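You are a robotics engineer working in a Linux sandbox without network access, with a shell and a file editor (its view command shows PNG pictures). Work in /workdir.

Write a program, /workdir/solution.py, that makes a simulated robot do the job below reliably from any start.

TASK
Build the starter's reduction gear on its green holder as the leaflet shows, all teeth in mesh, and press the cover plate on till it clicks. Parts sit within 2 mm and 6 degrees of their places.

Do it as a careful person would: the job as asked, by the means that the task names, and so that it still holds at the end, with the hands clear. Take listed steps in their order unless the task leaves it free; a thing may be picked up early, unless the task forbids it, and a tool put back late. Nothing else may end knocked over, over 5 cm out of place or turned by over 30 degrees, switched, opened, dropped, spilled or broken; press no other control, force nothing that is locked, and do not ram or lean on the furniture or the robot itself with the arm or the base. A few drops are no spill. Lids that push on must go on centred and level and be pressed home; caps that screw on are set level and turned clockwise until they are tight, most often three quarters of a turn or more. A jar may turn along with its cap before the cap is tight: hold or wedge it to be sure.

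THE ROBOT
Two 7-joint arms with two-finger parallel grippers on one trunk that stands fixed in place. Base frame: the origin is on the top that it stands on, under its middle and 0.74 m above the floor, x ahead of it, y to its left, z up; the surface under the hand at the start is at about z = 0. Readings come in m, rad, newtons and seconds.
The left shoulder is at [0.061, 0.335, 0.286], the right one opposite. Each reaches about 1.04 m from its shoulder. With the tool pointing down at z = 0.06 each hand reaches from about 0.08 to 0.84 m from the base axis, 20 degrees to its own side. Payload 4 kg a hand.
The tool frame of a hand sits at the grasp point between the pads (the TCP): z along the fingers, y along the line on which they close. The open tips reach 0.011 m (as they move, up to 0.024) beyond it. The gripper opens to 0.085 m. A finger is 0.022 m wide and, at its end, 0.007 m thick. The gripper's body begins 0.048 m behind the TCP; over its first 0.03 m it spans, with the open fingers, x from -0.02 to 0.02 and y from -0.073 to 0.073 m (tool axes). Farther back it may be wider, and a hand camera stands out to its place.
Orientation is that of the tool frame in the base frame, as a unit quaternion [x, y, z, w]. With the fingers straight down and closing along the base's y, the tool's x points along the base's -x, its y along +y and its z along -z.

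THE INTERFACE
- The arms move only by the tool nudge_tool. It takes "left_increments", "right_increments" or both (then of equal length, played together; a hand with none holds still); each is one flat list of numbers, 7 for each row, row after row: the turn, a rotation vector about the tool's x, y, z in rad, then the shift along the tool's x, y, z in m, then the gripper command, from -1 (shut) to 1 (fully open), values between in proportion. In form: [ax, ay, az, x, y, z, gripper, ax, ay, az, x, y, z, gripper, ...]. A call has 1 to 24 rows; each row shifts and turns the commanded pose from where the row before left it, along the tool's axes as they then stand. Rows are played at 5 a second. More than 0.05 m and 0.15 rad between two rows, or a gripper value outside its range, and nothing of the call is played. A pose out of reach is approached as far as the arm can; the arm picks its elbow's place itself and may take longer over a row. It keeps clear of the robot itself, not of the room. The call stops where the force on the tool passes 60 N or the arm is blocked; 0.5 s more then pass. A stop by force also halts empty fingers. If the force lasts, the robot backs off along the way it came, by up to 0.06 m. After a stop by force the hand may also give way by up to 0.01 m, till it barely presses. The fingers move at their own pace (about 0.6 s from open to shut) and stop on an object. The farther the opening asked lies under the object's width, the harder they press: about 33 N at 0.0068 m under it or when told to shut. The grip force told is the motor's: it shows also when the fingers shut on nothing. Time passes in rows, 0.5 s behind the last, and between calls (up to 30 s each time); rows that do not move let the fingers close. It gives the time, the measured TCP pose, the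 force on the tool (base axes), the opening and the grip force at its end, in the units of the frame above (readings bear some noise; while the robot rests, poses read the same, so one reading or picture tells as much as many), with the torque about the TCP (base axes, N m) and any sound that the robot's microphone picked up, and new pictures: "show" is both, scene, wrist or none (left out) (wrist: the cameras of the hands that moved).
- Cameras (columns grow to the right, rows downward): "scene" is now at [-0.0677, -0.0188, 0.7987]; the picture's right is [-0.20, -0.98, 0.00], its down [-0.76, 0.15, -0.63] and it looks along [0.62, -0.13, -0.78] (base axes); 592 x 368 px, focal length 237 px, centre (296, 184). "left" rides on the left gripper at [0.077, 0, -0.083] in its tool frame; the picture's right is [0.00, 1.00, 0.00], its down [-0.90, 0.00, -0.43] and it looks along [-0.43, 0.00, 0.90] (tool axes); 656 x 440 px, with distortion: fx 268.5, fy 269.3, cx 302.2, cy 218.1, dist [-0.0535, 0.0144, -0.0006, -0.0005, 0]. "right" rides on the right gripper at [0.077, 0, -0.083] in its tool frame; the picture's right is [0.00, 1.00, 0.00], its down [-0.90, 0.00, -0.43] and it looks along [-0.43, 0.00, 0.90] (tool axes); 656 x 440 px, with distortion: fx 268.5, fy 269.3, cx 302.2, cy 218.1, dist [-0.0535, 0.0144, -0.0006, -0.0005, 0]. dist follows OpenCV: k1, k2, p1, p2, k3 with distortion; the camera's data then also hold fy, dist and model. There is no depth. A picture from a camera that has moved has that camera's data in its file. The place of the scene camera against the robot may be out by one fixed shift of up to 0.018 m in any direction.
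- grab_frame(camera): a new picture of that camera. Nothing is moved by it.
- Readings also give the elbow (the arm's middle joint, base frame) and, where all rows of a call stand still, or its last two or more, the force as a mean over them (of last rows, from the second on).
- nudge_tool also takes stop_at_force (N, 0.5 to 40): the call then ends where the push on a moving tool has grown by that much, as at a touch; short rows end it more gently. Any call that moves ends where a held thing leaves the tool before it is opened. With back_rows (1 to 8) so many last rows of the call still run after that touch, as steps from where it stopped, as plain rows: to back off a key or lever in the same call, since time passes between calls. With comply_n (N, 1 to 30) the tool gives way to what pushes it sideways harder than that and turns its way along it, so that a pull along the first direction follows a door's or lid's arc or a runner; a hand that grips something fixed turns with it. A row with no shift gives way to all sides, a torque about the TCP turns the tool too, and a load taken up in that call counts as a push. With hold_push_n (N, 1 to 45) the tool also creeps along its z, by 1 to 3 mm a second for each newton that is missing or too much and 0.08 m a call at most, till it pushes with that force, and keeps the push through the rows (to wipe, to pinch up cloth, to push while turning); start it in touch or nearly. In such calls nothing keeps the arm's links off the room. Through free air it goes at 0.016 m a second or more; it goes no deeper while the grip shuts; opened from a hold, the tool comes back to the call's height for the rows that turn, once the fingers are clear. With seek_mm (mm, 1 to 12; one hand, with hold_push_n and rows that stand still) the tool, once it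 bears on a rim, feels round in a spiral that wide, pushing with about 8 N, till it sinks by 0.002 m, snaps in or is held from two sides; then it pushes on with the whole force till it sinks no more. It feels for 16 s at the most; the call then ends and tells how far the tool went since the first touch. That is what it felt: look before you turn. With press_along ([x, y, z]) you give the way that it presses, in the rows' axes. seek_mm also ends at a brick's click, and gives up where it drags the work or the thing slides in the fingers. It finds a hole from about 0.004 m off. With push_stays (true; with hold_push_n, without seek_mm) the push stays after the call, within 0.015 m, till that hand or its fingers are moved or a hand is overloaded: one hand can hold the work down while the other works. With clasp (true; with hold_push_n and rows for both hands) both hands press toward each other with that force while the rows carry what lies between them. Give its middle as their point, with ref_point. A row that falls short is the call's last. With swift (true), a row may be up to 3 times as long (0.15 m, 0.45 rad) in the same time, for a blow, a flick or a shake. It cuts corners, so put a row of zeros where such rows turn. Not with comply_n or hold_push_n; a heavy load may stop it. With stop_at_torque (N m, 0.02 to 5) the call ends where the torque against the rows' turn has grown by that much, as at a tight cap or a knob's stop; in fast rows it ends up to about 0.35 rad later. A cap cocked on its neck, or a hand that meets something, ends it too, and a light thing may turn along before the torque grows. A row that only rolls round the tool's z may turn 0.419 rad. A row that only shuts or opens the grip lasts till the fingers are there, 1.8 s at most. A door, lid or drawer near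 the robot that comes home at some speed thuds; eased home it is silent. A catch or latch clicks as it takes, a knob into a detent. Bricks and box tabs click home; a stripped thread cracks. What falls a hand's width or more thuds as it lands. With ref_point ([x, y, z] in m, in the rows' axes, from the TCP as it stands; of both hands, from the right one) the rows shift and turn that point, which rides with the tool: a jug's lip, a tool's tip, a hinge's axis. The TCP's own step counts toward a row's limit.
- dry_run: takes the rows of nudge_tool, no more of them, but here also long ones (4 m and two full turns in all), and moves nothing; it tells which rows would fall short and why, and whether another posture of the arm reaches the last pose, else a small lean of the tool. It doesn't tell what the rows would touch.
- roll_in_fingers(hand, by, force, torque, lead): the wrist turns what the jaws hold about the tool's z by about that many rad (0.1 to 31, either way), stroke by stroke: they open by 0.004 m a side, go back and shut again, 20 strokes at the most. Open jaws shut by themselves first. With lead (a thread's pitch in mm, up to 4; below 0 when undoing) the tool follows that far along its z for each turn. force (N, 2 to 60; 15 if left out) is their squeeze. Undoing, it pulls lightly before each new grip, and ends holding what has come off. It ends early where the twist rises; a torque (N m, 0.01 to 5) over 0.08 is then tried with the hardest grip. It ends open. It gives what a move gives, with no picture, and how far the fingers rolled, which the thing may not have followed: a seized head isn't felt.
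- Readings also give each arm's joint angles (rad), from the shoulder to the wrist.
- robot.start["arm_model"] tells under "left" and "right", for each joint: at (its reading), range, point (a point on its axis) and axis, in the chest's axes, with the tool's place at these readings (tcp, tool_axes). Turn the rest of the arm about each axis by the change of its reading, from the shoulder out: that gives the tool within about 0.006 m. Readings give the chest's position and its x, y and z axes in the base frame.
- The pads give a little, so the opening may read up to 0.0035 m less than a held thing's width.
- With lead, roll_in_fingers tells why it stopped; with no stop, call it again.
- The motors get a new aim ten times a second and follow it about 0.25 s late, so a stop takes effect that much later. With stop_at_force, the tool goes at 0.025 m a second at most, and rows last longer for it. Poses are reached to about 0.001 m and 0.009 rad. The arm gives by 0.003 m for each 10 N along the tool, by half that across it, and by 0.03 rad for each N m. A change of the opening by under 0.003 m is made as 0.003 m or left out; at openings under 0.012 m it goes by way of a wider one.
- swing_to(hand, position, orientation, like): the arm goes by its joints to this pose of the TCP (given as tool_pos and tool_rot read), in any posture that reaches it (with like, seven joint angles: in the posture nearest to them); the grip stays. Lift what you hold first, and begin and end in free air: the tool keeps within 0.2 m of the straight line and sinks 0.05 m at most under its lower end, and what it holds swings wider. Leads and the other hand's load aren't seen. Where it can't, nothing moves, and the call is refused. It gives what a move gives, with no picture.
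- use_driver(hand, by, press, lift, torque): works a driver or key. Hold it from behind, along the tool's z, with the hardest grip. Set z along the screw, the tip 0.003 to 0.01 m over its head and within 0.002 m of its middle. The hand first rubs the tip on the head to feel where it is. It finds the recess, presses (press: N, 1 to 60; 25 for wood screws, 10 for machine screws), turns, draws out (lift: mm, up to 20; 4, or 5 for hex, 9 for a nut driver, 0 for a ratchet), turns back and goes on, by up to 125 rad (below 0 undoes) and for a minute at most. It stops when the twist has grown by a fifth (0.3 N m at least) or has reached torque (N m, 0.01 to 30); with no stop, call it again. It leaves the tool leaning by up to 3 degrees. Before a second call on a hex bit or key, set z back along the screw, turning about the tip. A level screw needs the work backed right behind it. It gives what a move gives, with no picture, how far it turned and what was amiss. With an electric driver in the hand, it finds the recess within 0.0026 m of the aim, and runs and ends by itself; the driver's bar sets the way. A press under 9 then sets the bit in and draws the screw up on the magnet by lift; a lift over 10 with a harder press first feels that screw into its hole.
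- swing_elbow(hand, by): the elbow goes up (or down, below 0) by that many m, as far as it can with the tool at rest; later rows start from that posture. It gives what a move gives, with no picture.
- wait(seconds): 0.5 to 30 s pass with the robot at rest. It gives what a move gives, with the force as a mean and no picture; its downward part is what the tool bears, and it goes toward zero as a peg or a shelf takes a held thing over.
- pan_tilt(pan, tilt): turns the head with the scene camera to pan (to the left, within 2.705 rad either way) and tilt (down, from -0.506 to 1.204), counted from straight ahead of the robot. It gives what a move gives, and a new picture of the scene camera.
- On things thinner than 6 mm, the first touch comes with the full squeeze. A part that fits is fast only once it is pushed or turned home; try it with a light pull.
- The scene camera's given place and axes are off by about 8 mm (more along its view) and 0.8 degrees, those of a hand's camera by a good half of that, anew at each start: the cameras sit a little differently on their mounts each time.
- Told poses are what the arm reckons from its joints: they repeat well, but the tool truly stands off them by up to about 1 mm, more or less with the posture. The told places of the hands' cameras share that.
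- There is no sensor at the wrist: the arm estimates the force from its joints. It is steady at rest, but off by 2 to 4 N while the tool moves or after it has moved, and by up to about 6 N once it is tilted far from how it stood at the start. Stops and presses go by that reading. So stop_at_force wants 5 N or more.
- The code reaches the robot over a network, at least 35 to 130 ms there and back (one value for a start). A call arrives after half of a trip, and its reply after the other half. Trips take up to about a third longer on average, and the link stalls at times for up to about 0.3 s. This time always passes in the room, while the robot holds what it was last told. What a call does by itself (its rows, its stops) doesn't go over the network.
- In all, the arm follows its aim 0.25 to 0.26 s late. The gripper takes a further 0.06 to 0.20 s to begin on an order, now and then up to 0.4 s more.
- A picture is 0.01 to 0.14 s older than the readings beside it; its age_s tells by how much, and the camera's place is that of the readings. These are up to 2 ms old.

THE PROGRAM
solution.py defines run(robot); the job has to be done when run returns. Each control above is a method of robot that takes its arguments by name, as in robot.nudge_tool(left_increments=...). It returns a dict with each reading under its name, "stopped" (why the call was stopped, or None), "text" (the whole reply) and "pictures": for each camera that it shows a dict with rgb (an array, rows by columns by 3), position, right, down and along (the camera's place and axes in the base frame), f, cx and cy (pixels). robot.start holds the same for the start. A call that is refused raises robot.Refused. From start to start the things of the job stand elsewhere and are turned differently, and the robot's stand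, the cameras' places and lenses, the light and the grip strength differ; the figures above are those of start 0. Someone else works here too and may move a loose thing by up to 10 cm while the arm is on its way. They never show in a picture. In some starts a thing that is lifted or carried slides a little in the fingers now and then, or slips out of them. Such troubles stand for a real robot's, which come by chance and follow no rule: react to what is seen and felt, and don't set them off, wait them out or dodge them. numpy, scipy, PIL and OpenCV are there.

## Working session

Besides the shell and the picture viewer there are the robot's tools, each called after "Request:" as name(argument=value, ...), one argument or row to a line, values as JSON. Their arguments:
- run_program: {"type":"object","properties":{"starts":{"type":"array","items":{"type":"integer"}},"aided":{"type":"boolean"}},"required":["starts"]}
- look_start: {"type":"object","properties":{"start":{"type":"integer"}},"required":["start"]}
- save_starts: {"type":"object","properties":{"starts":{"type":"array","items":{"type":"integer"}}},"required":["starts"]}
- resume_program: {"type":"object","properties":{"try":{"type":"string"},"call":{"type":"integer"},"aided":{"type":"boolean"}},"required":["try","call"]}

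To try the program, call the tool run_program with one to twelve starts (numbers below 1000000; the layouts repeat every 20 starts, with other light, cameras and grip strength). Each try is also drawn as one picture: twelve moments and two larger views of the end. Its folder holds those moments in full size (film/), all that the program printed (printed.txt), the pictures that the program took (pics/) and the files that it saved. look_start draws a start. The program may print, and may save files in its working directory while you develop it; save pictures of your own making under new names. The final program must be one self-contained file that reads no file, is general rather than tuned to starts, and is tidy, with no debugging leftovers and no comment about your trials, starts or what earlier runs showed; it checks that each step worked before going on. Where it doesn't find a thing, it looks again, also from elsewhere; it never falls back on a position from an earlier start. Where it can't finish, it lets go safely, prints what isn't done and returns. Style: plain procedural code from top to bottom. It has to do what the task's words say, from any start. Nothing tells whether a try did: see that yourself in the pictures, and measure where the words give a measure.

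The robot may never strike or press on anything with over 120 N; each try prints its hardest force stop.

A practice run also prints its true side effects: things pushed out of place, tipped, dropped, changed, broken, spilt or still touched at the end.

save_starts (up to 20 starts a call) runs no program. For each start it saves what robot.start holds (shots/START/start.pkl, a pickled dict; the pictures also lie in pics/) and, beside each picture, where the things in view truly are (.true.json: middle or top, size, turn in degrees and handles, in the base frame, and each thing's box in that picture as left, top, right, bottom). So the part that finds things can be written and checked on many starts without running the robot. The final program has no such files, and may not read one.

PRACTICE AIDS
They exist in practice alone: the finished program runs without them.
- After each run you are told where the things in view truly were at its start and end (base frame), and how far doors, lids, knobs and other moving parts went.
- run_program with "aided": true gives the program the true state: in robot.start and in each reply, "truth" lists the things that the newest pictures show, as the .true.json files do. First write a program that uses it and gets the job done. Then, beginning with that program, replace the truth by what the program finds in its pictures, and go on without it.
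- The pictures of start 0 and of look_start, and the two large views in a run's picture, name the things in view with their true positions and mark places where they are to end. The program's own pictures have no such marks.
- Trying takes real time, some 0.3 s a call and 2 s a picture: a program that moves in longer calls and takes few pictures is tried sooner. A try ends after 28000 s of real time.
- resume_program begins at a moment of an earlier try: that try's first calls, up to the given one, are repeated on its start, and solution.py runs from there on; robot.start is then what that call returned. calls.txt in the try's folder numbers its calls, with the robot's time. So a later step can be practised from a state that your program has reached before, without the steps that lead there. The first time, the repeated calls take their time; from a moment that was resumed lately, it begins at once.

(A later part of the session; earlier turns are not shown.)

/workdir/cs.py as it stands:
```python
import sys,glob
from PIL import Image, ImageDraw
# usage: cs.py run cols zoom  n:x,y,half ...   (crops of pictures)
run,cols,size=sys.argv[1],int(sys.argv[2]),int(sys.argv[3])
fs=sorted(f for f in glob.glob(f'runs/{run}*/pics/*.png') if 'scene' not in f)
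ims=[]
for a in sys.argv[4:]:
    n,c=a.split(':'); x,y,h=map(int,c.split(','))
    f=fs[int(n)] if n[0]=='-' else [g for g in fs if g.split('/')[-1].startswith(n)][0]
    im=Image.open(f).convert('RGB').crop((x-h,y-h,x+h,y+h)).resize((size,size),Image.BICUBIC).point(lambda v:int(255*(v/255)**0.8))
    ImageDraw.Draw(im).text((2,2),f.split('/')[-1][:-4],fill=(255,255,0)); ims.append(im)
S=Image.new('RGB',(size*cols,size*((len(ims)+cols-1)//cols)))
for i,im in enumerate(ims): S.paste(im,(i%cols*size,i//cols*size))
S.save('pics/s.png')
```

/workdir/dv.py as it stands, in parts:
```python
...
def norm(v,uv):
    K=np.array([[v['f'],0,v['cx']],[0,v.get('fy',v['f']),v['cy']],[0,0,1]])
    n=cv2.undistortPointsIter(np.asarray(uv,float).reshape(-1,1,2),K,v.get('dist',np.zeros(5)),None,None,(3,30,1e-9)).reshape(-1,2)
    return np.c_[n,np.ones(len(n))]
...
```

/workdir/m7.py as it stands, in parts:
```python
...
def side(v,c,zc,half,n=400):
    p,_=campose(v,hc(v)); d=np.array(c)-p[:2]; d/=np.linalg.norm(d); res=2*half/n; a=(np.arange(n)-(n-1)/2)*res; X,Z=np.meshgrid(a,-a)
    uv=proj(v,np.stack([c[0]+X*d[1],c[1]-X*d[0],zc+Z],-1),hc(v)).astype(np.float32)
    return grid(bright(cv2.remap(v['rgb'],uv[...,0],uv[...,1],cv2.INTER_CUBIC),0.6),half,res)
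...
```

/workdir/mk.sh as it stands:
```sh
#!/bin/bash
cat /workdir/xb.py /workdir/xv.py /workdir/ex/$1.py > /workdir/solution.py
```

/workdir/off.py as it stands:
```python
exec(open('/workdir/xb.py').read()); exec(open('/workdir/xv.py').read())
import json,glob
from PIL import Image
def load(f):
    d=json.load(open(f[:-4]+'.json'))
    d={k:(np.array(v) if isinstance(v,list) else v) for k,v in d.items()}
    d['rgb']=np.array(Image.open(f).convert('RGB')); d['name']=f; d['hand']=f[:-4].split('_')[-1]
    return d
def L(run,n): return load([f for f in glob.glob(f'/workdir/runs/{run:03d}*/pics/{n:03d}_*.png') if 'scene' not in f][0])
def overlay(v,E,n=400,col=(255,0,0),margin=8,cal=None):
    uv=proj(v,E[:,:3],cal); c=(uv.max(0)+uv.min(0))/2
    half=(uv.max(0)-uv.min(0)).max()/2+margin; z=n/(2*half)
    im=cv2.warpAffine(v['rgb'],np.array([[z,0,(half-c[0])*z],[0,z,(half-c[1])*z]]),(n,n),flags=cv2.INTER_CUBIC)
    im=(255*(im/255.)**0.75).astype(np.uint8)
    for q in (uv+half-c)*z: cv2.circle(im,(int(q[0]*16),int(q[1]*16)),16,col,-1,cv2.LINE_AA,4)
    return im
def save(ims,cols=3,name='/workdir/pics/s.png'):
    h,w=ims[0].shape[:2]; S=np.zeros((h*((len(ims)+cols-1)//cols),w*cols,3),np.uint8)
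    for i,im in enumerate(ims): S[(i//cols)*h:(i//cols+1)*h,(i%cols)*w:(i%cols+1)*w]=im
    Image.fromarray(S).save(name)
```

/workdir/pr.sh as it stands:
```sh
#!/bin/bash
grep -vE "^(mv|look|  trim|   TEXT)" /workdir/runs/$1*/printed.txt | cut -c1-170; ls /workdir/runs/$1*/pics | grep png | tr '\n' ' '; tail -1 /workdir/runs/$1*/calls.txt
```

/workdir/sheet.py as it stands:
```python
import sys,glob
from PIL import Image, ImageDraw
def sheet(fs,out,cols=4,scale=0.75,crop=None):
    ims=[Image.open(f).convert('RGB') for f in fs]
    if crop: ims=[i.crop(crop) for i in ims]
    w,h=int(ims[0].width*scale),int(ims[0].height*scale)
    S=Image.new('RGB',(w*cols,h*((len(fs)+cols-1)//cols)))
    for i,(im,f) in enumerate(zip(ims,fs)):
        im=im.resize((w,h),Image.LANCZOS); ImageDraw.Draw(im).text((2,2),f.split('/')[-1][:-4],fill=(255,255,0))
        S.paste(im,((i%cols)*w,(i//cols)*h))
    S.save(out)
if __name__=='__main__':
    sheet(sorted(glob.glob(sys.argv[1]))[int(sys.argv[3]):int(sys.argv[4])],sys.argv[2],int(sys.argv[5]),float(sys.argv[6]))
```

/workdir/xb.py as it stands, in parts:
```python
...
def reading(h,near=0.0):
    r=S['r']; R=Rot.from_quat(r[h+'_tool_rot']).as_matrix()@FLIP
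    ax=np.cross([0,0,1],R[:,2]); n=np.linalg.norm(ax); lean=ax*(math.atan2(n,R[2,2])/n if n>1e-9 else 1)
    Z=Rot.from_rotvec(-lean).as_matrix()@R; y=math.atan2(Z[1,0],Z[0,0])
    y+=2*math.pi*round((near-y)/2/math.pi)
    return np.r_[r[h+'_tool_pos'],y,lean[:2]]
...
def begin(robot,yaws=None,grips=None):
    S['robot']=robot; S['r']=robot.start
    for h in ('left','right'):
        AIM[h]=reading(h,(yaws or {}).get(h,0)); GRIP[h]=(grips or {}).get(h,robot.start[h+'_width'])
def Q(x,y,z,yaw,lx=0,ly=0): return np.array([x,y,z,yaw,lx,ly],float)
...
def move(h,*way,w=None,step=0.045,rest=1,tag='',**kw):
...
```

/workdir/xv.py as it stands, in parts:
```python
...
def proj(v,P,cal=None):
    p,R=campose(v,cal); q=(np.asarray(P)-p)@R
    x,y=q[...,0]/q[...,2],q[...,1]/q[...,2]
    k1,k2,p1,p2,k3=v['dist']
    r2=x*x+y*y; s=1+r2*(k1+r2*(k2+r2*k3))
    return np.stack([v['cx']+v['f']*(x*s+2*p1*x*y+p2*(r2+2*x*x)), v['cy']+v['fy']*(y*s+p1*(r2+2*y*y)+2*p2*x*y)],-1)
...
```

Request:
resume_program(
  try="017_start0",
  call=244,
)

```text
start 0: the program ran to its end; ended at 497 s after 26 calls; force stops 0; side effects: none; picture: runs/018_start0/film.png
truly, at the start (base frame, m): gear case middle [0.328, 0.108, 0.022], turned -125.0 degrees; planet carrier middle [0.504, 0.296, 0.04], turned 7.0 degrees; ring gear middle [0.463, 0.056, 0.007], turned -96.0 degrees; sun gear middle [0.463, 0.144, 0.08], turned -95.0 degrees; planet bush middle [0.37, -0.158, 0.006], turned -1.0 degrees; planet gear middle [0.467, -0.048, 0.006], turned 75.0 degrees; planet bush middle [0.322, -0.183, 0.006], turned -165.0 degrees; planet gear middle [0.243, -0.255, 0.006], turned -161.0 degrees; gear damper middle [0.26, -0.311, 0.007], turned 170.0 degrees; planet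 gear middle [0.406, -0.19, 0.006], turned 170.0 degrees; cover plate middle [0.462, -0.367, 0.007], turned -30.0 degrees; wooden shaft block middle [0.466, 0.184, 0.032], turned -95.0 degrees; gear leaflet middle [0.625, -0.002, 0.133], turned -91.0 degrees; end cover middle [0.462, 0.435, 0.024], turned -100.0 degrees; blue regulator middle [0.352, 0.421, 0.01], turned -102.0 degrees
truly, at the end (base frame, m): gear case middle [0.364, -0.04, 0.07], turned -90.0 degrees; planet carrier middle [0.356, -0.041, 0.051], turned 5.0 degrees; ring gear middle [0.351, -0.04, 0.085], turned -89.0 degrees; sun gear middle [0.356, -0.041, 0.094], turned -133.0 degrees; planet gear middle [0.355, -0.022, 0.083], turned 76.0 degrees; gear damper middle [0.314, -0.041, 0.085], turned 0.0 degrees; planet gear middle [0.373, -0.049, 0.083], turned -165.0 degrees; gear damper middle [0.379, -0.077, 0.085], turned 120.0 degrees; planet bush middle [0.373, -0.049, 0.083], turned -84.0 degrees; cover plate middle [0.357, -0.04, 0.099], turned -30.0 degrees; gear leaflet middle [0.625, -0.002, 0.133], turned -91.0 degrees; wooden shaft block middle [0.466, 0.184, 0.032], turned -95.0 degrees; blue regulator middle [0.352, 0.421, 0.01], turned -102.0 degrees; terminal bush middle [0.297, 0.44, 0.012], turned -90.0 degrees; end cover middle [0.462, 0.435, 0.024], turned -100.0 degrees; brush box middle [0.35, 0.488, 0.01], turned -75.0 degrees
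 about the tool's z of: [5.934, -2.269]", 'stops so far: 1, the hardest at 64 N']
PUSH 20 [ 0.2  0.1 -0.3  0.8  3.4 -2.9] ['stopped', 'text', 'time', "right joints allow a turn about the tool's z of", 'chest position', 'chest axes', 'head pan, tilt', 'stops so far', 'pictures']
mv r [356.7 -38.6 118.2] [-0.499  0.002 -0.   ] e [-0.2  0.2 -2.1] F [-4.3, -3.2, 24.3] T [-0.09, -0.1, 0.02] w 0.032 31.7  [('heard', 'snap')]
   TEXT ["right joints allow a turn about the tool's z of: [5.934, -2.269]", 'heard: snap', 'stops so far: 1, the hardest at 64 N']
PUSH 25 [ 0.   0.3 -2.4  0.8  1.9 -0.5] ['stopped', 'text', 'time', "right joints allow a turn about the tool's z of", 'chest position', 'chest axes', 'head pan, tilt', 'heard', 'stops so far', 'pictures']
mv r [356.7 -38.6 118.2] [-0.499  0.002 -0.   ] e [0. 0. 0.] F [-5.2, -4.1, 28.6] T [-0.12, -0.08, 0.02] w 0.032 32.3  
   TEXT ["right joints allow a turn about the tool's z of: [5.934, -2.269]", 'stops so far: 1, the hardest at 64 N']
PUSH 30 [ 0.   0.3 -2.4  0.8  1.9 -0.5] ['stopped', 'text', 'time', "right joints allow a turn about the tool's z of", 'chest position', 'chest axes', 'head pan, tilt', 'stops so far', 'pictures']
mv r [356.7 -38.6 118.2] [-0.499  0.003 -0.003] e [0. 0. 0.] F [-6.5, -5.6, 35.2] T [-0.15, -0.03, 0.01] w 0.032 31.9  
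   TEXT ["right joints allow a turn about the tool's z of: [5.934, -2.269]", 'stops so far: 1, the hardest at 64 N']
PUSH 35 [ 0.   0.3 -2.4  0.8  3.4 -2.9] ['stopped', 'text', 'time', "right joints allow a turn about the tool's z of", 'chest position', 'chest axes', 'head pan, tilt', 'stops so far', 'pictures']
mv r [356.7 -38.6 118.2] [-0.499  0.003 -0.003] e [0. 0. 0.] F [-7.3, -6.4, 39.5] T [-0.18, -0.01, 0.01] w 0.032 32.2  
   TEXT ["right joints allow a turn about the tool's z of: [5.934, -2.269]", 'stops so far: 1, the hardest at 64 N']
PUSH 40 [ 0.   0.3 -2.4  0.8  3.4 -2.9] ['stopped', 'text', 'time', "right joints allow a turn about the tool's z of", 'chest position', 'chest axes', 'head pan, tilt', 'stops so far', 'pictures']
grip r [356.4 -39.  118.1] [-0.497  0.002 -0.   ] e [-0.3 -0.4 -0.1] F [0.1, -0.5, 0.4] T [0.05, -0.28, -0.04] w 0.0451 0.1  
mv r [356.9 -39.1 152.1] [-0.497  0.002 -0.   ] e [  0.2  -0.5 -17.9] F [1.9, 0.7, 1.7] T [0.04, 0.08, 0.08] w 0.0451 0.0  
look r [424.3 -76.  144. ] [-0.497  0.002 -0.   ] e [-0.3 -0.1 -0. ] F [1.2, 0.6, 1.0] T [0.16, -0.01, 0.04] w 0.0451 0.1  
case [356.58 -39.41   2.78  48.06] rms 0.30 med 0.18 good 0.45
```

```bash
cd /workdir; ./pr.sh 018 | cut -c1-250; grep -B1 PUSH runs/018*/printed.txt | grep TEXT | cut -c60-300; grep -B2 PUSH runs/018*/printed.txt | grep "^mv" | cut -c1-150
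```

```text
cover [ 461.85 -366.33 -138.74] rms 0.60 med 0.30 good 0.79
case [356.55 -38.87   2.07  48.09] rms 0.31 med 0.20 good 0.78
cover [ 460.98 -366.59  -52.68] rms 0.47 med 0.29 good 0.74
grip r [ 461.9 -366.5   28.6] [-0.501 -0.    -0.002] e [ 0.1 -0.1  0.4] F [0.4, -0.8, 1.6] T [0.28, -0.13, 0.15] w 0.032 32.4  
off [ 0.1568  0.1206 15.5998]
INS [-0.3 -0.1  1.4  0.8  0.5  1.9] 856]
chest axes: [[1.0, 0.0, 0.0], [0.0, 1.0, 0.0], [0.0, 0.0, 1.0]]
head pan, tilt: [-0.201, 0.888]
stops so far: 1, the hardest at 64 N
stopped in row 18 (right hand): the force on the tool changed by as much as was asked; the commanded pose now lies on the row's line, as far along as the tool got
PUSH 10 [0.  0.2 1.2 0.8 2.4 1.4] ['stopped', 'text', 'time', "right joints allow a turn about the tool's z of", 'chest position', 'chest axes', 'head pan, tilt', 'stops 
PUSH 15 [ 0.1  0.4  1.2  0.8  3.9 -1. ] ['stopped', 'text', 'time', "right joints allow a turn about the tool's z of", 'chest position', 'chest axes', 'head pan, tilt', '
PUSH 20 [ 0.2  0.1 -0.3  0.8  3.4 -2.9] ['stopped', 'text', 'time', "right joints allow a turn about the tool's z of", 'chest position', 'chest axes', 'head pan, tilt', '
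PUSH 25 [ 0.   0.3 -2.4  0.8  1.9 -0.5] ['stopped', 'text', 'time', "right joints allow a turn about the tool's z of", 'chest position', 'chest axes', 'head pan, tilt', '
PUSH 30 [ 0.   0.3 -2.4  0.8  1.9 -0.5] ['stopped', 'text', 'time', "right joints allow a turn about the tool's z of", 'chest position', 'chest axes', 'head pan, tilt', '
PUSH 35 [ 0.   0.3 -2.4  0.8  3.4 -2.9] ['stopped', 'text', 'time', "right joints allow a turn about the tool's z of", 'chest position', 'chest axes', 'head pan, tilt', '
PUSH 40 [ 0.   0.3 -2.4  0.8  3.4 -2.9] ['stopped', 'text', 'time', "right joints allow a turn about the tool's z of", 'chest position', 'chest axes', 'head pan, tilt', '
grip r [356.4 -39.  118.1] [-0.497  0.002 -0.   ] e [-0.3 -0.4 -0.1] F [0.1, -0.5, 0.4] T [0.05, -0.28, -0.04] w 0.0451 0.1  
case [356.58 -39.41   2.78  48.06] rms 0.30 med 0.18 good 0.45
301_left.png 305_right.png 306_right.png 307_right.png 311_right.png 315_right.png 315_scene.png 316_right.png 319_right.png 327_right.png 329_right.png 270 496.6 s nudge_tool
[5.934, -2.269]", 'stops so far: 1, the hardest at 64 N']
[5.934, -2.269]", 'stops so far: 1, the hardest at 64 N']
[5.934, -2.269]", 'stops so far: 1, the hardest at 64 N']
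[5.934, -2.269]", 'heard: snap', 'stops so far: 1, the hardest at 64 N']
[5.934, -2.269]", 'stops so far: 1, the hardest at 64 N']
[5.934, -2.269]", 'stops so far: 1, the hardest at 64 N']
[5.934, -2.269]", 'stops so far: 1, the hardest at 64 N']
mv r [356.7 -38.7 121.8] [-0.499  0.002  0.001] e [ 0.3  0.3 -0.2] F [-1.9, -1.6, 9.3] T [0.09, -0.33, 0.0] w 0.032 32.5  
mv r [356.8 -38.5 121.8] [-0.499  0.004 -0.001] e [0.1 0.2 0. ] F [-2.5, -1.3, 13.4] T [0.08, -0.28, 0.0] w 0.032 31.9  
mv r [356.9 -38.8 120.3] [-0.499  0.003 -0.003] e [ 0.1 -0.3 -1.5] F [-3.7, -2.3, 18.1] T [0.04, -0.32, 0.0] w 0.032 33.1  
mv r [356.7 -38.6 118.2] [-0.499  0.002 -0.   ] e [-0.2  0.2 -2.1] F [-4.3, -3.2, 24.3] T [-0.09, -0.1, 0.02] w 0.032 31.7  [('heard', 'snap')]
mv r [356.7 -38.6 118.2] [-0.499  0.002 -0.   ] e [0. 0. 0.] F [-5.2, -4.1, 28.6] T [-0.12, -0.08, 0.02] w 0.032 32.3  
mv r [356.7 -38.6 118.2] [-0.499  0.003 -0.003] e [0. 0. 0.] F [-6.5, -5.6, 35.2] T [-0.15, -0.03, 0.01] w 0.032 31.9  
mv r [356.7 -38.6 118.2] [-0.499  0.003 -0.003] e [0. 0. 0.] F [-7.3, -6.4, 39.5] T [-0.18, -0.01, 0.01] w 0.032 32.2  
```

```bash
cd /workdir
python cs.py 018 3 340 305:302,110,110 307:302,220,120 316:302,220,130 319:302,220,130 329:302,110,110 306:302,110,110
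```

```text
(no output)
```

View /workdir/pics/s.png

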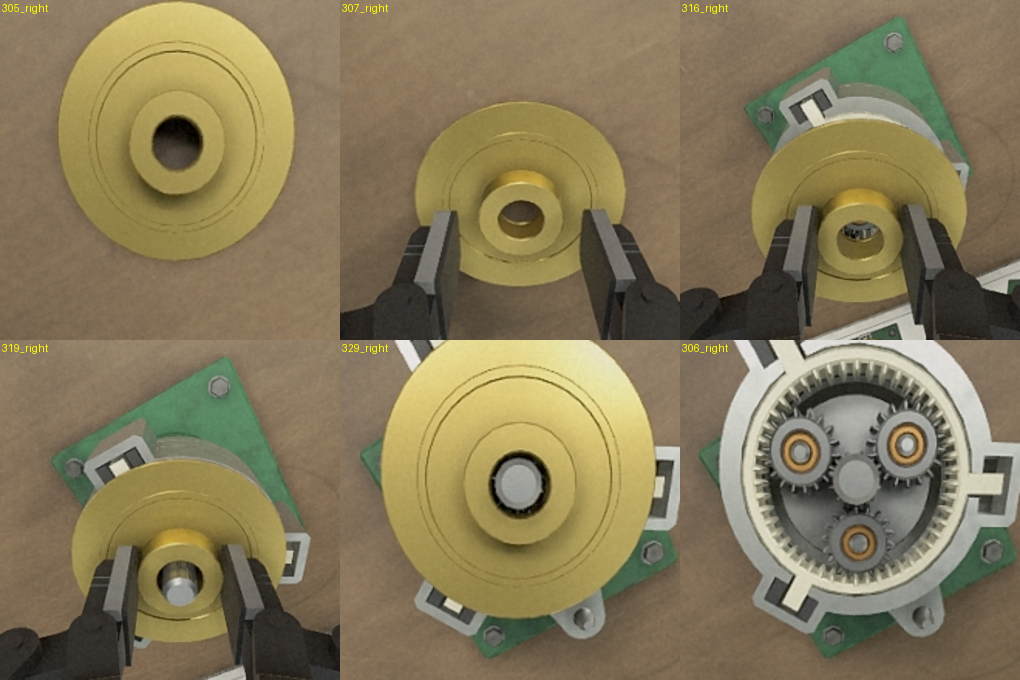

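```bash
cd /workdir; python - <<'E'
from sheet import sheet
sheet([f'shots/{s}/pics/000_right.png' for s in range(20)],'pics/s.png',5,0.42)
E
```

```text
(no output)
```

View /workdir/pics/s.png

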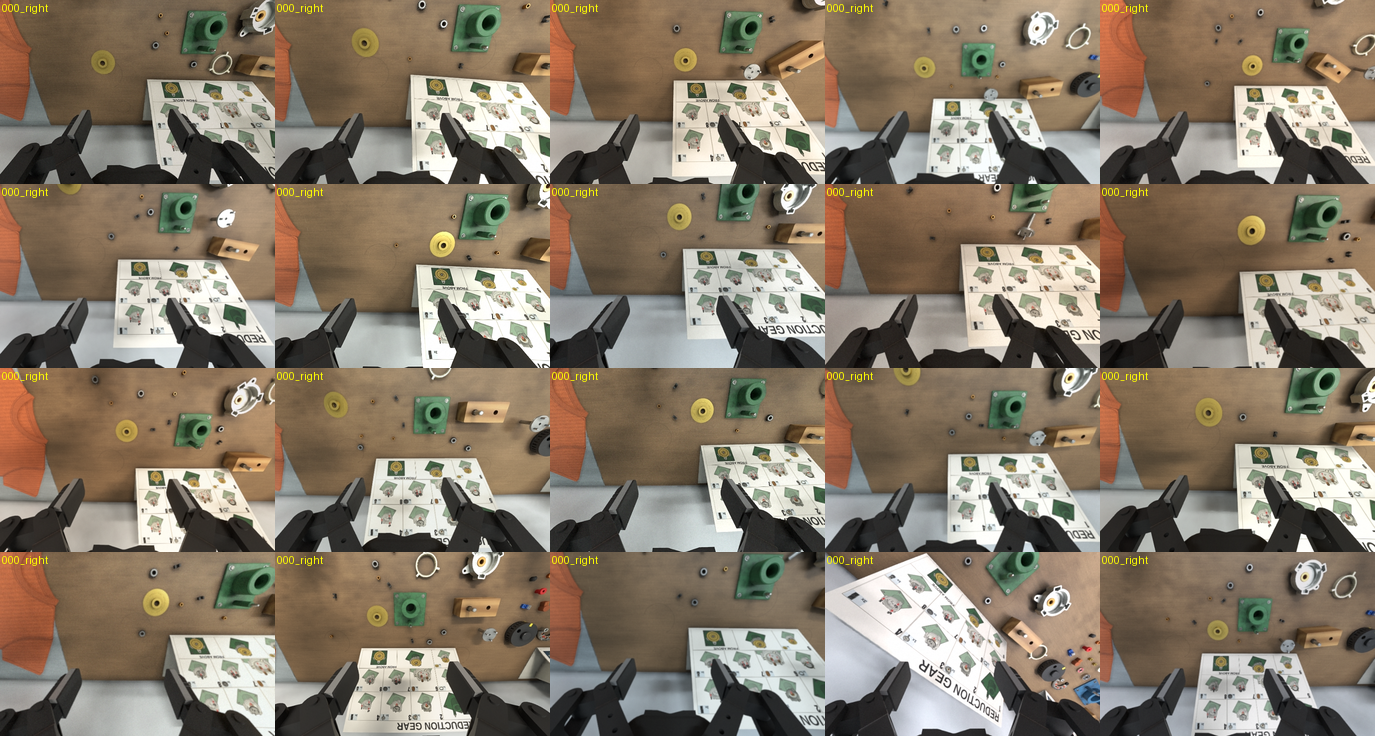

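```bash
cd /workdir; df -h . | tail -1; python - <<'E'
import pickle,numpy as np,json,math
from scipy.spatial.transform import Rotation as Rot
np.set_printoptions(suppress=True,precision=2,linewidth=170)
for s in range(20):
    r=pickle.load(open(f'shots/{s}/start.pkl','rb'))
    o=''
    for h in ('left','right'):
        R=Rot.from_quat(r[h+'_tool_rot']).as_matrix()@np.diag([-1,1,-1])
        v=r['pictures'][h]; Rc=np.stack([v['right'],v['down'],v['along']],1); Rt=Rot.from_quat(r[h+'_tool_rot']).as_matrix()
        o+=f" {np.array(r[h+'_tool_pos'])} {Rot.from_matrix(R).as_euler('ZYX')[0]:.2f} j7 {r[h+'_joint angles'][6]:.1f} j3 {r[h+'_joint angles'][2]:.1f} cam {np.round(Rt.T@(v['position']-r[h+'_tool_pos'])*1000,1)} {math.asin(-(Rt.T@Rc)[0,2]):.3f}"
    print(s,o)
print([ (np.round(j['range'],2).tolist()) for j in r['arm_model']['left']['joints']] if 'joints' in r['arm_model']['left'] else r['arm_model']['left'])
print([k for k in r])
E
```

```text
/dev/vda        252G  1.6G   80G   2% /
0  [0.45 0.08 0.27] 0.00 j7 2.4 j3 -0.4 cam [ 77.4   0.8 -83. ] 0.445 [ 0.46 -0.28  0.31] -0.00 j7 2.5 j3 -1.4 cam [ 77.5   0.1 -83. ] 0.445
1  [0.44 0.13 0.34] 0.00 j7 2.5 j3 -0.5 cam [ 76.2   0.1 -83.1] 0.445 [ 0.48 -0.26  0.29] -0.00 j7 2.5 j3 -1.2 cam [ 76.2   0.3 -83. ] 0.445
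2  [0.44 0.13 0.27] 0.00 j7 2.4 j3 -0.7 cam [ 75.7   0.2 -83.7] 0.443 [ 0.42 -0.2   0.33] -0.00 j7 2.5 j3 -1.1 cam [ 76.    0.8 -82.6] 0.443
3  [0.43 0.39 0.38] -0.00 j7 -2.9 j3 0.5 cam [ 76.7  -0.4 -80.6] 0.446 [ 0.36 -0.09  0.36] 0.00 j7 2.4 j3 -0.3 cam [ 77.5  -0.7 -82.9] 0.445
4  [0.44 0.14 0.34] 0.00 j7 2.5 j3 -0.7 cam [ 76.8   0.9 -83.5] 0.446 [ 0.42 -0.18  0.38] 0.00 j7 2.5 j3 -1.0 cam [ 76.8   0.7 -83.2] 0.444
5  [0.44 0.15 0.31] 0.00 j7 2.5 j3 -0.7 cam [ 76.4  -0.6 -83.1] 0.445 [ 0.43 -0.17  0.36] 0.00 j7 2.5 j3 -0.8 cam [ 76.    0.3 -82.5] 0.444
6  [0.44 0.12 0.28] 0.00 j7 2.4 j3 -0.6 cam [ 77.9  -0.6 -83.3] 0.444 [ 0.46 -0.29  0.3 ] 0.00 j7 2.4 j3 -1.5 cam [ 77.   -1.  -82.6] 0.446
7  [0.45 0.09 0.3 ] 0.00 j7 2.4 j3 -0.5 cam [ 77.8  -0.4 -83.3] 0.444 [ 0.46 -0.29  0.36] 0.00 j7 2.6 j3 -1.4 cam [ 77.1  -0.8 -82.8] 0.444
8  [0.36 0.1  0.35] 0.00 j7 2.4 j3 -0.4 cam [ 76.4   0.  -83.1] 0.443 [ 0.49 -0.23  0.31] 0.00 j7 2.4 j3 -1.2 cam [ 76.2   0.5 -82.9] 0.443
9  [0.37 0.08 0.36] 0.00 j7 2.4 j3 -0.3 cam [ 76.2  -0.4 -83.3] 0.444 [ 0.45 -0.3   0.28] -0.00 j7 2.3 j3 -1.5 cam [ 76.4  -0.1 -82.7] 0.444
10  [0.37 0.08 0.38] 0.00 j7 2.5 j3 0.1 cam [ 76.8  -1.1 -83.3] 0.444 [ 0.36 -0.29  0.35] 0.00 j7 2.3 j3 1.2 cam [ 76.3  -0.3 -82.9] 0.444
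11  [0.5  0.33 0.31] 0.00 j7 2.6 j3 -1.3 cam [ 77.5  -0.2 -83.3] 0.445 [ 0.37 -0.09  0.34] 0.00 j7 2.4 j3 -0.3 cam [ 77.4  -0.4 -82.9] 0.446
12  [0.37 0.08 0.36] 0.00 j7 2.4 j3 -0.3 cam [ 77.7  -0.  -83.6] 0.443 [ 0.36 -0.28  0.36] 0.00 j7 2.3 j3 1.2 cam [ 78.   -0.2 -82.6] 0.444
13  [0.38 0.26 0.33] 0.00 j7 2.8 j3 -0.8 cam [ 76.5   0.6 -83.6] 0.445 [ 0.44 -0.14  0.34] 0.00 j7 2.5 j3 -0.7 cam [ 77.2   0.6 -82.6] 0.446
14  [0.41 0.2  0.37] 0.00 j7 2.5 j3 -1.2 cam [ 76.1   0.  -83.5] 0.445 [ 0.49 -0.23  0.28] 0.00 j7 2.4 j3 -1.1 cam [ 76.4   0.9 -82.8] 0.445
15  [0.42 0.18 0.38] 0.00 j7 2.6 j3 -0.6 cam [ 76.1  -0.1 -83.3] 0.445 [ 0.46 -0.29  0.3 ] 0.00 j7 2.4 j3 -1.5 cam [ 76.3   0.2 -82.7] 0.445
16  [0.45 0.31 0.31] 0.00 j7 2.5 j3 -1.4 cam [ 77.3   0.5 -83.1] 0.444 [ 0.37 -0.07  0.37] 0.00 j7 2.4 j3 -0.0 cam [ 77.6   0.1 -82.7] 0.444
17  [0.44 0.15 0.29] 0.00 j7 2.5 j3 -0.5 cam [ 77.8   0.2 -83.1] 0.444 [ 0.48 -0.25  0.31] 0.00 j7 2.6 j3 -1.0 cam [ 77.5  -0.4 -82.6] 0.444
18  [0.42 0.19 0.3 ] 0.00 j7 2.6 j3 -0.8 cam [ 76.9  -0.5 -83.1] 0.446 [ 0.44 -0.13  0.34] 0.00 j7 2.5 j3 -0.7 cam [ 76.6  -0.2 -82.9] 0.446
19  [0.44 0.32 0.28] -0.00 j7 2.4 j3 -1.5 cam [ 76.2   0.5 -83.5] 0.445 [ 0.36 -0.1   0.35] 0.00 j7 2.4 j3 -0.3 cam [ 76.7   0.8 -82.6] 0.445
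{'at': [-0.89466, 0.64315, -1.52437, 1.69245, 0.64438, 1.44548, 2.42915], 'range': [[-3.05433, 3.05433], [-2.19911, 2.19911], [-3.05433, 3.05433], [0.03491, 2.53073], [-3.05433, 3.05433], [-2.04204, 2.04204], [-3.05433, 3.05433]], 'point': [[0.06, 0.33, -0.1283], [0.0558, 0.3334, 0.0], [0.1298, 0.4358, 0.1684], [0.2058, 0.53, 0.3406], [0.3594, 0.3907, 0.3184], [0.4388, 0.3219, 0.3052], [0.4383, 0.3213, 0.1377]], 'axis': [[0.0, 0.0, -1.0], [-0.78, 0.6258, 0.0], [0.3753, 0.4678, 0.8002], [0.4639, 0.6526, -0.5991], [0.751, -0.6484, -0.1247], [0.6531, 0.7572, -0.0038], [-0.0022, -0.003, -1.0]], 'slides': [False, False, False, False, False, False, False], 'tcp': [0.438, 0.3208, -0.0043], 'tool_axes': [[-1.0, -0.0008, 0.0022], [-0.0008, 1.0, -0.003], [-0.0022, -0.003, -1.0]]}
['stopped', 'text', 'time', 'left_tool_pos', 'left_tool_rot', 'left_ft_force', 'left_torque', 'left_width', 'left_finger_force', 'left_joint angles', 'left_elbow', 'right_tool_pos', 'right_tool_rot', 'right_ft_force', 'right_torque', 'right_width', 'right_finger_force', 'right_joint angles', 'right_elbow', 'chest position', 'chest axes', 'head pan, tilt', 'pictures', 'arm_model']
```

```bash
cd /workdir; cat > ex/e11.py <<'E'
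def run(robot):
    begin(robot)
    move('left',Q(0.33,0.15,0.25,0))
    # right camera looks along +y, level
    move('right',Q(0.33,-0.2,0.33,math.pi/2))
    move('right',Q(0.33,-0.06,0.36,math.pi/2,1.126,0),show='wrist')
    out=[]
    for yaw,w in ((0,0.085),(-1.5708+math.pi,0.085),(-1.5708+math.pi,0.02),(-1.5708+math.pi,0.05)):
        move('left',Q(0.33,0.15,0.25,yaw),w=w,rest=3)
        v=robot.grab_frame(camera='right')['pictures']['right']
        out.append((v,reading('left'),w))
    pickle.dump(out,open('g.pkl','wb'))
E
./mk.sh e11
```

```text
(no output)
```

Request:
run_program(
  starts=[0],
)

```text
start 0: the program ran to its end; ended at 15 s after 11 calls; force stops 0; side effects: none; picture: runs/019_start0/film.png
truly, at the start (base frame, m): gear case middle [0.328, 0.108, 0.022], turned -125.0 degrees; planet carrier middle [0.504, 0.296, 0.04], turned 7.0 degrees; ring gear middle [0.463, 0.056, 0.007], turned -96.0 degrees; sun gear middle [0.463, 0.144, 0.08], turned -95.0 degrees; planet bush middle [0.37, -0.158, 0.006], turned -1.0 degrees; planet gear middle [0.467, -0.048, 0.006], turned 75.0 degrees; planet bush middle [0.322, -0.183, 0.006], turned -165.0 degrees; planet gear middle [0.243, -0.255, 0.006], turned -161.0 degrees; gear damper middle [0.26, -0.311, 0.007], turned 170.0 degrees; planet gear middle [0.406, -0.19, 0.006], turned 170.0 degrees; cover plate middle [0.462, -0.367, 0.007], turned -30.0 degrees; wooden shaft block middle [0.466, 0.184, 0.032], turned -95.0 degrees; gear leaflet middle [0.625, -0.002, 0.133], turned -91.0 degrees; end cover middle [0.462, 0.435, 0.024], turned -100.0 degrees; blue regulator middle [0.352, 0.421, 0.01], turned -102.0 degrees
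truly, at the end (base frame, m): gear case middle [0.328, 0.108, 0.022], turned -125.0 degrees; planet carrier middle [0.504, 0.296, 0.04], turned 7.0 degrees; ring gear middle [0.463, 0.056, 0.007], turned -96.0 degrees; sun gear middle [0.463, 0.144, 0.08], turned -95.0 degrees; planet bush middle [0.37, -0.158, 0.006], turned -1.0 degrees; planet gear middle [0.467, -0.048, 0.006], turned 75.0 degrees; planet bush middle [0.322, -0.183, 0.006], turned -165.0 degrees; planet gear middle [0.243, -0.255, 0.006], turned -161.0 degrees; planet gear middle [0.406, -0.19, 0.006], turned 170.0 degrees; cover plate middle [0.462, -0.367, 0.007], turned -30.0 degrees; wooden shaft block middle [0.466, 0.184, 0.032], turned -95.0 degrees; terminal cap middle [0.257, 0.4, 0.008], turned -90.0 degrees; blue regulator middle [0.352, 0.421, 0.01], turned -102.0 degrees; gear leaflet middle [0.625, -0.002, 0.133], turned -91.0 degrees; terminal bush middle [0.297, 0.44, 0.012], turned -90.0 degrees; end cover middle [0.462, 0.435, 0.024], turned -100.0 degrees
mv l [330.1 150.3 249.6] [ 0.002  0.    -0.002] e [ 0.1  0.3 -0.4] F [-1.1, 0.8, 2.2] T [-0.13, -0.22, -0.12] w 0.0851 0.0  
mv r [ 330.9 -200.7  329.6] [ 1.569  0.001 -0.001] e [ 0.9 -0.7 -0.4] F [0.7, -1.0, 0.5] T [0.33, -0.15, 0.06] w 0.0851 0.1  
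mv r [330.1 -59.8 359.4] [1.572 1.123 0.002] e [ 0.1  0.2 -0.6] F [2.4, 0.6, 1.7] T [0.0, 0.01, 0.39] w 0.0851 0.1  
mv l [330.4 150.1 249.5] [0.002 0.    0.   ] e [ 0.4  0.1 -0.5] F [-1.2, 0.7, 2.1] T [-0.12, -0.24, -0.11] w 0.0851 0.0  
mv l [329.9 149.5 249.7] [ 1.568  0.003 -0.   ] e [-0.1 -0.5 -0.3] F [0.1, 1.0, 3.1] T [-0.16, 0.03, -0.08] w 0.0851 0.1  
mv l [329.9 149.5 249.7] [ 1.568  0.003 -0.   ] e [-0.1 -0.5 -0.3] F [0.1, 1.0, 3.1] T [-0.16, 0.02, -0.09] w 0.0195 0.1  
mv l [329.8 149.5 249.6] [ 1.568  0.003 -0.   ] e [-0.2 -0.5 -0.4] F [0.1, 1.0, 3.1] T [-0.17, 0.03, -0.09] w 0.0496 0.1
```

```bash
cd /workdir; python - <<'E'
from off import *
out=pickle.load(open(glob.glob('runs/019*/g.pkl')[0],'rb'))
ims=[]
for v,q,w in out:
    v['hand']='right'
    n=330; res=0.0009
    a=(np.arange(n)-n/2)*res
    X,Z=np.meshgrid(a,0.25-np.arange(n)*res)
    uv=proj(v,np.stack([q[0]+X,0*X+q[1]-(0.011 if len(ims) else 0),q[2]+Z],-1)).astype(np.float32)
    im=cv2.remap(v['rgb'],uv[...,0],uv[...,1],cv2.INTER_CUBIC); im=(255*(im/255.)**0.6).astype(np.uint8)
    for k in range(-14,26,2):
        u=int(n/2+k*0.01/res); r=int((0.25-k*0.01)/res)
        col=(255,0,0) if k==0 else (0,255,255) if k%10 else (255,255,0)
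        if 0<=u<n: im[::4,u]=col
        if 0<=r<n: im[r,::4]=col
    ims.append(im)
save(ims,4)
E
```

```text
(no output)
```

View /workdir/pics/s.png

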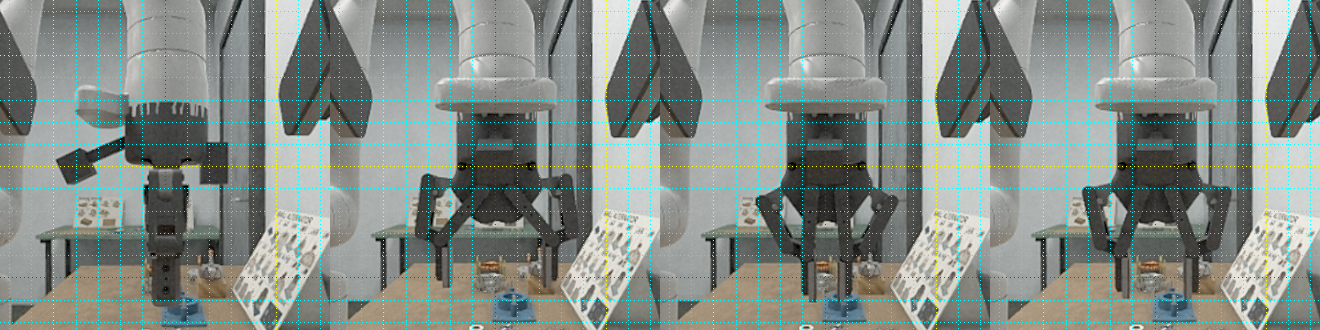

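```bash
mkdir -p /workdir/src && cd /workdir
cat > src/10_head.py <<'E'
"""Builds the starter's reduction gear on its green holder and presses the cover plate on.

Lengths are in mm and angles in rad. A hand's pose is (x, y, z, yaw, pitch, roll); at zero
angles the fingers point down and close along y, and the camera rides on the -x side.
"""
import math

import cv2
import numpy as np
from scipy.optimize import least_squares
from scipy.spatial.transform import Rotation

TURN = 2 * math.pi
HANDS = ('left', 'right')
SIDE = {'left': 1, 'right': -1}
OTHER = {'left': 'right', 'right': 'left'}
SHOULDER = {'left': np.array([61.0, 335.0]), 'right': np.array([61.0, -335.0])}
FINGERS_DOWN = np.diag([-1.0, 1.0, -1.0])
OPEN = 85.0
SKY = 135.0  # everything on the table but the leaflet is lower than this

state = {}


E
cat > src/20_motion.py <<'E'
# ---------------------------------------------------------------- moving the hands

def pose(x, y, z, yaw=0.0, pitch=0.0, roll=0.0):
    return np.array([x, y, z, yaw, pitch, roll], float)


def axes_of(q):
    return Rotation.from_euler('ZYX', q[3:]).as_matrix() @ FINGERS_DOWN


def raised(q, by):
    return q + pose(0, 0, by)


def at_height(q, z):
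    return raised(q, z - q[2])


def polar(radius, angle):
    return radius * np.array([math.cos(angle), math.sin(angle)])


def nearest(angle, to, period=TURN):
    return angle + period * round((to - angle) / period)


def tip_reach(width):
    """How far the finger tips stand beyond the grasp point at this opening."""
    return math.sqrt(57.5 ** 2 - (37 - (OPEN - width) / 2) ** 2) - 33


def middle_yaw(hand, xy):
    """The yaw at which the wrist is half way through its range."""
    x, y = xy[:2] - SHOULDER[hand]
    return math.atan2(y, x) + SIDE[hand] * math.pi


def measured(hand, near=None):
    reply = state['reply']
    turn = Rotation.from_quat(reply[hand + '_tool_rot']).as_matrix() @ FINGERS_DOWN
    q = np.r_[np.array(reply[hand + '_tool_pos']) * 1000, Rotation.from_matrix(turn).as_euler('ZYX')]
    q[3] = nearest(q[3], state['aim'][hand][3] if near is None else near)
    return q


def opening(hand):
    return state['reply'][hand + '_width'] * 1000


def rows_along(hand, poses, step=45.0, turn=0.14):
    grip = float(np.clip(2 * state['width'][hand] / OPEN - 1, -1, 1))
    rows, a = [], state['aim'][hand]
    for b in poses:
        count = max(1, math.ceil(max(np.linalg.norm((b - a)[:3]) / step, np.abs(b - a)[3:].sum() / turn)))
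        stations = np.linspace(a, b, count + 1)
        for u, v in zip(stations, stations[1:]):
            back = axes_of(u).T
            spin = Rotation.from_matrix(back @ axes_of(v)).as_rotvec()
            rows.append([*spin.tolist(), *(back @ (v - u)[:3] / 1000).tolist(), grip])
        a = b
    return rows


def nudge(hand, rows, **options):
    state['reply'] = state['robot'].nudge_tool(**{hand + '_increments': sum(rows, [])}, **options)
    return state['reply']['stopped']


def move(hand, poses, step=45.0, **options):
    """Takes the hand through the poses; tells whether it came to the last of them."""
    poses, show = list(poses), options.pop('show', 'none')
    goal = poses[-1]
    for _ in range(3):
        rows = rows_along(hand, poses + [goal], step)
        for first in range(0, len(rows), 24):
            last = first + 24 >= len(rows)
            stopped = nudge(hand, rows[first:first + 24], show=show if last else 'none', **options)
            if stopped:
                state['aim'][hand] = measured(hand, track(hand, rows[:first + 24])[3])
                return False
        here = measured(hand, goal[3])
        miss = here - goal
        if np.abs(miss[:3]).max() < 2.5 and np.abs(miss[3:]).max() < 0.03:
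            state['aim'][hand] = goal + 0.3 * miss
            return True
        state['aim'][hand] = here
        if np.hypot(*miss[:2]) > 12:
            break
        poses = [goal]
    return False


def reachable(hand, poses):
    rows = rows_along(hand, poses, step=400.0, turn=1.6)
    if len(rows) > 24:
        return False
    try:
        reply = state['robot'].dry_run(**{hand + '_increments': sum(rows, [])})
    except state['robot'].Refused:
        return False
    return 'every row is in reach' in reply['text']
E
python - <<'E'
import json
print(open('/workdir/runs/017_start0/calls.txt').read()[-420:])
E
```

```text
_tool
227 399.8 s nudge_tool
228 402.8 s nudge_tool
229 405.0 s nudge_tool
230 406.4 s nudge_tool
231 407.5 s nudge_tool
232 408.5 s nudge_tool
233 409.6 s nudge_tool
234 410.5 s nudge_tool
235 412.5 s nudge_tool
236 413.7 s nudge_tool
237 414.8 s nudge_tool
238 415.9 s nudge_tool
239 418.5 s nudge_tool
240 435.6 s nudge_tool
241 437.2 s nudge_tool
242 438.5 s nudge_tool
243 440.3 s nudge_tool
244 443.3 s nudge_tool
```

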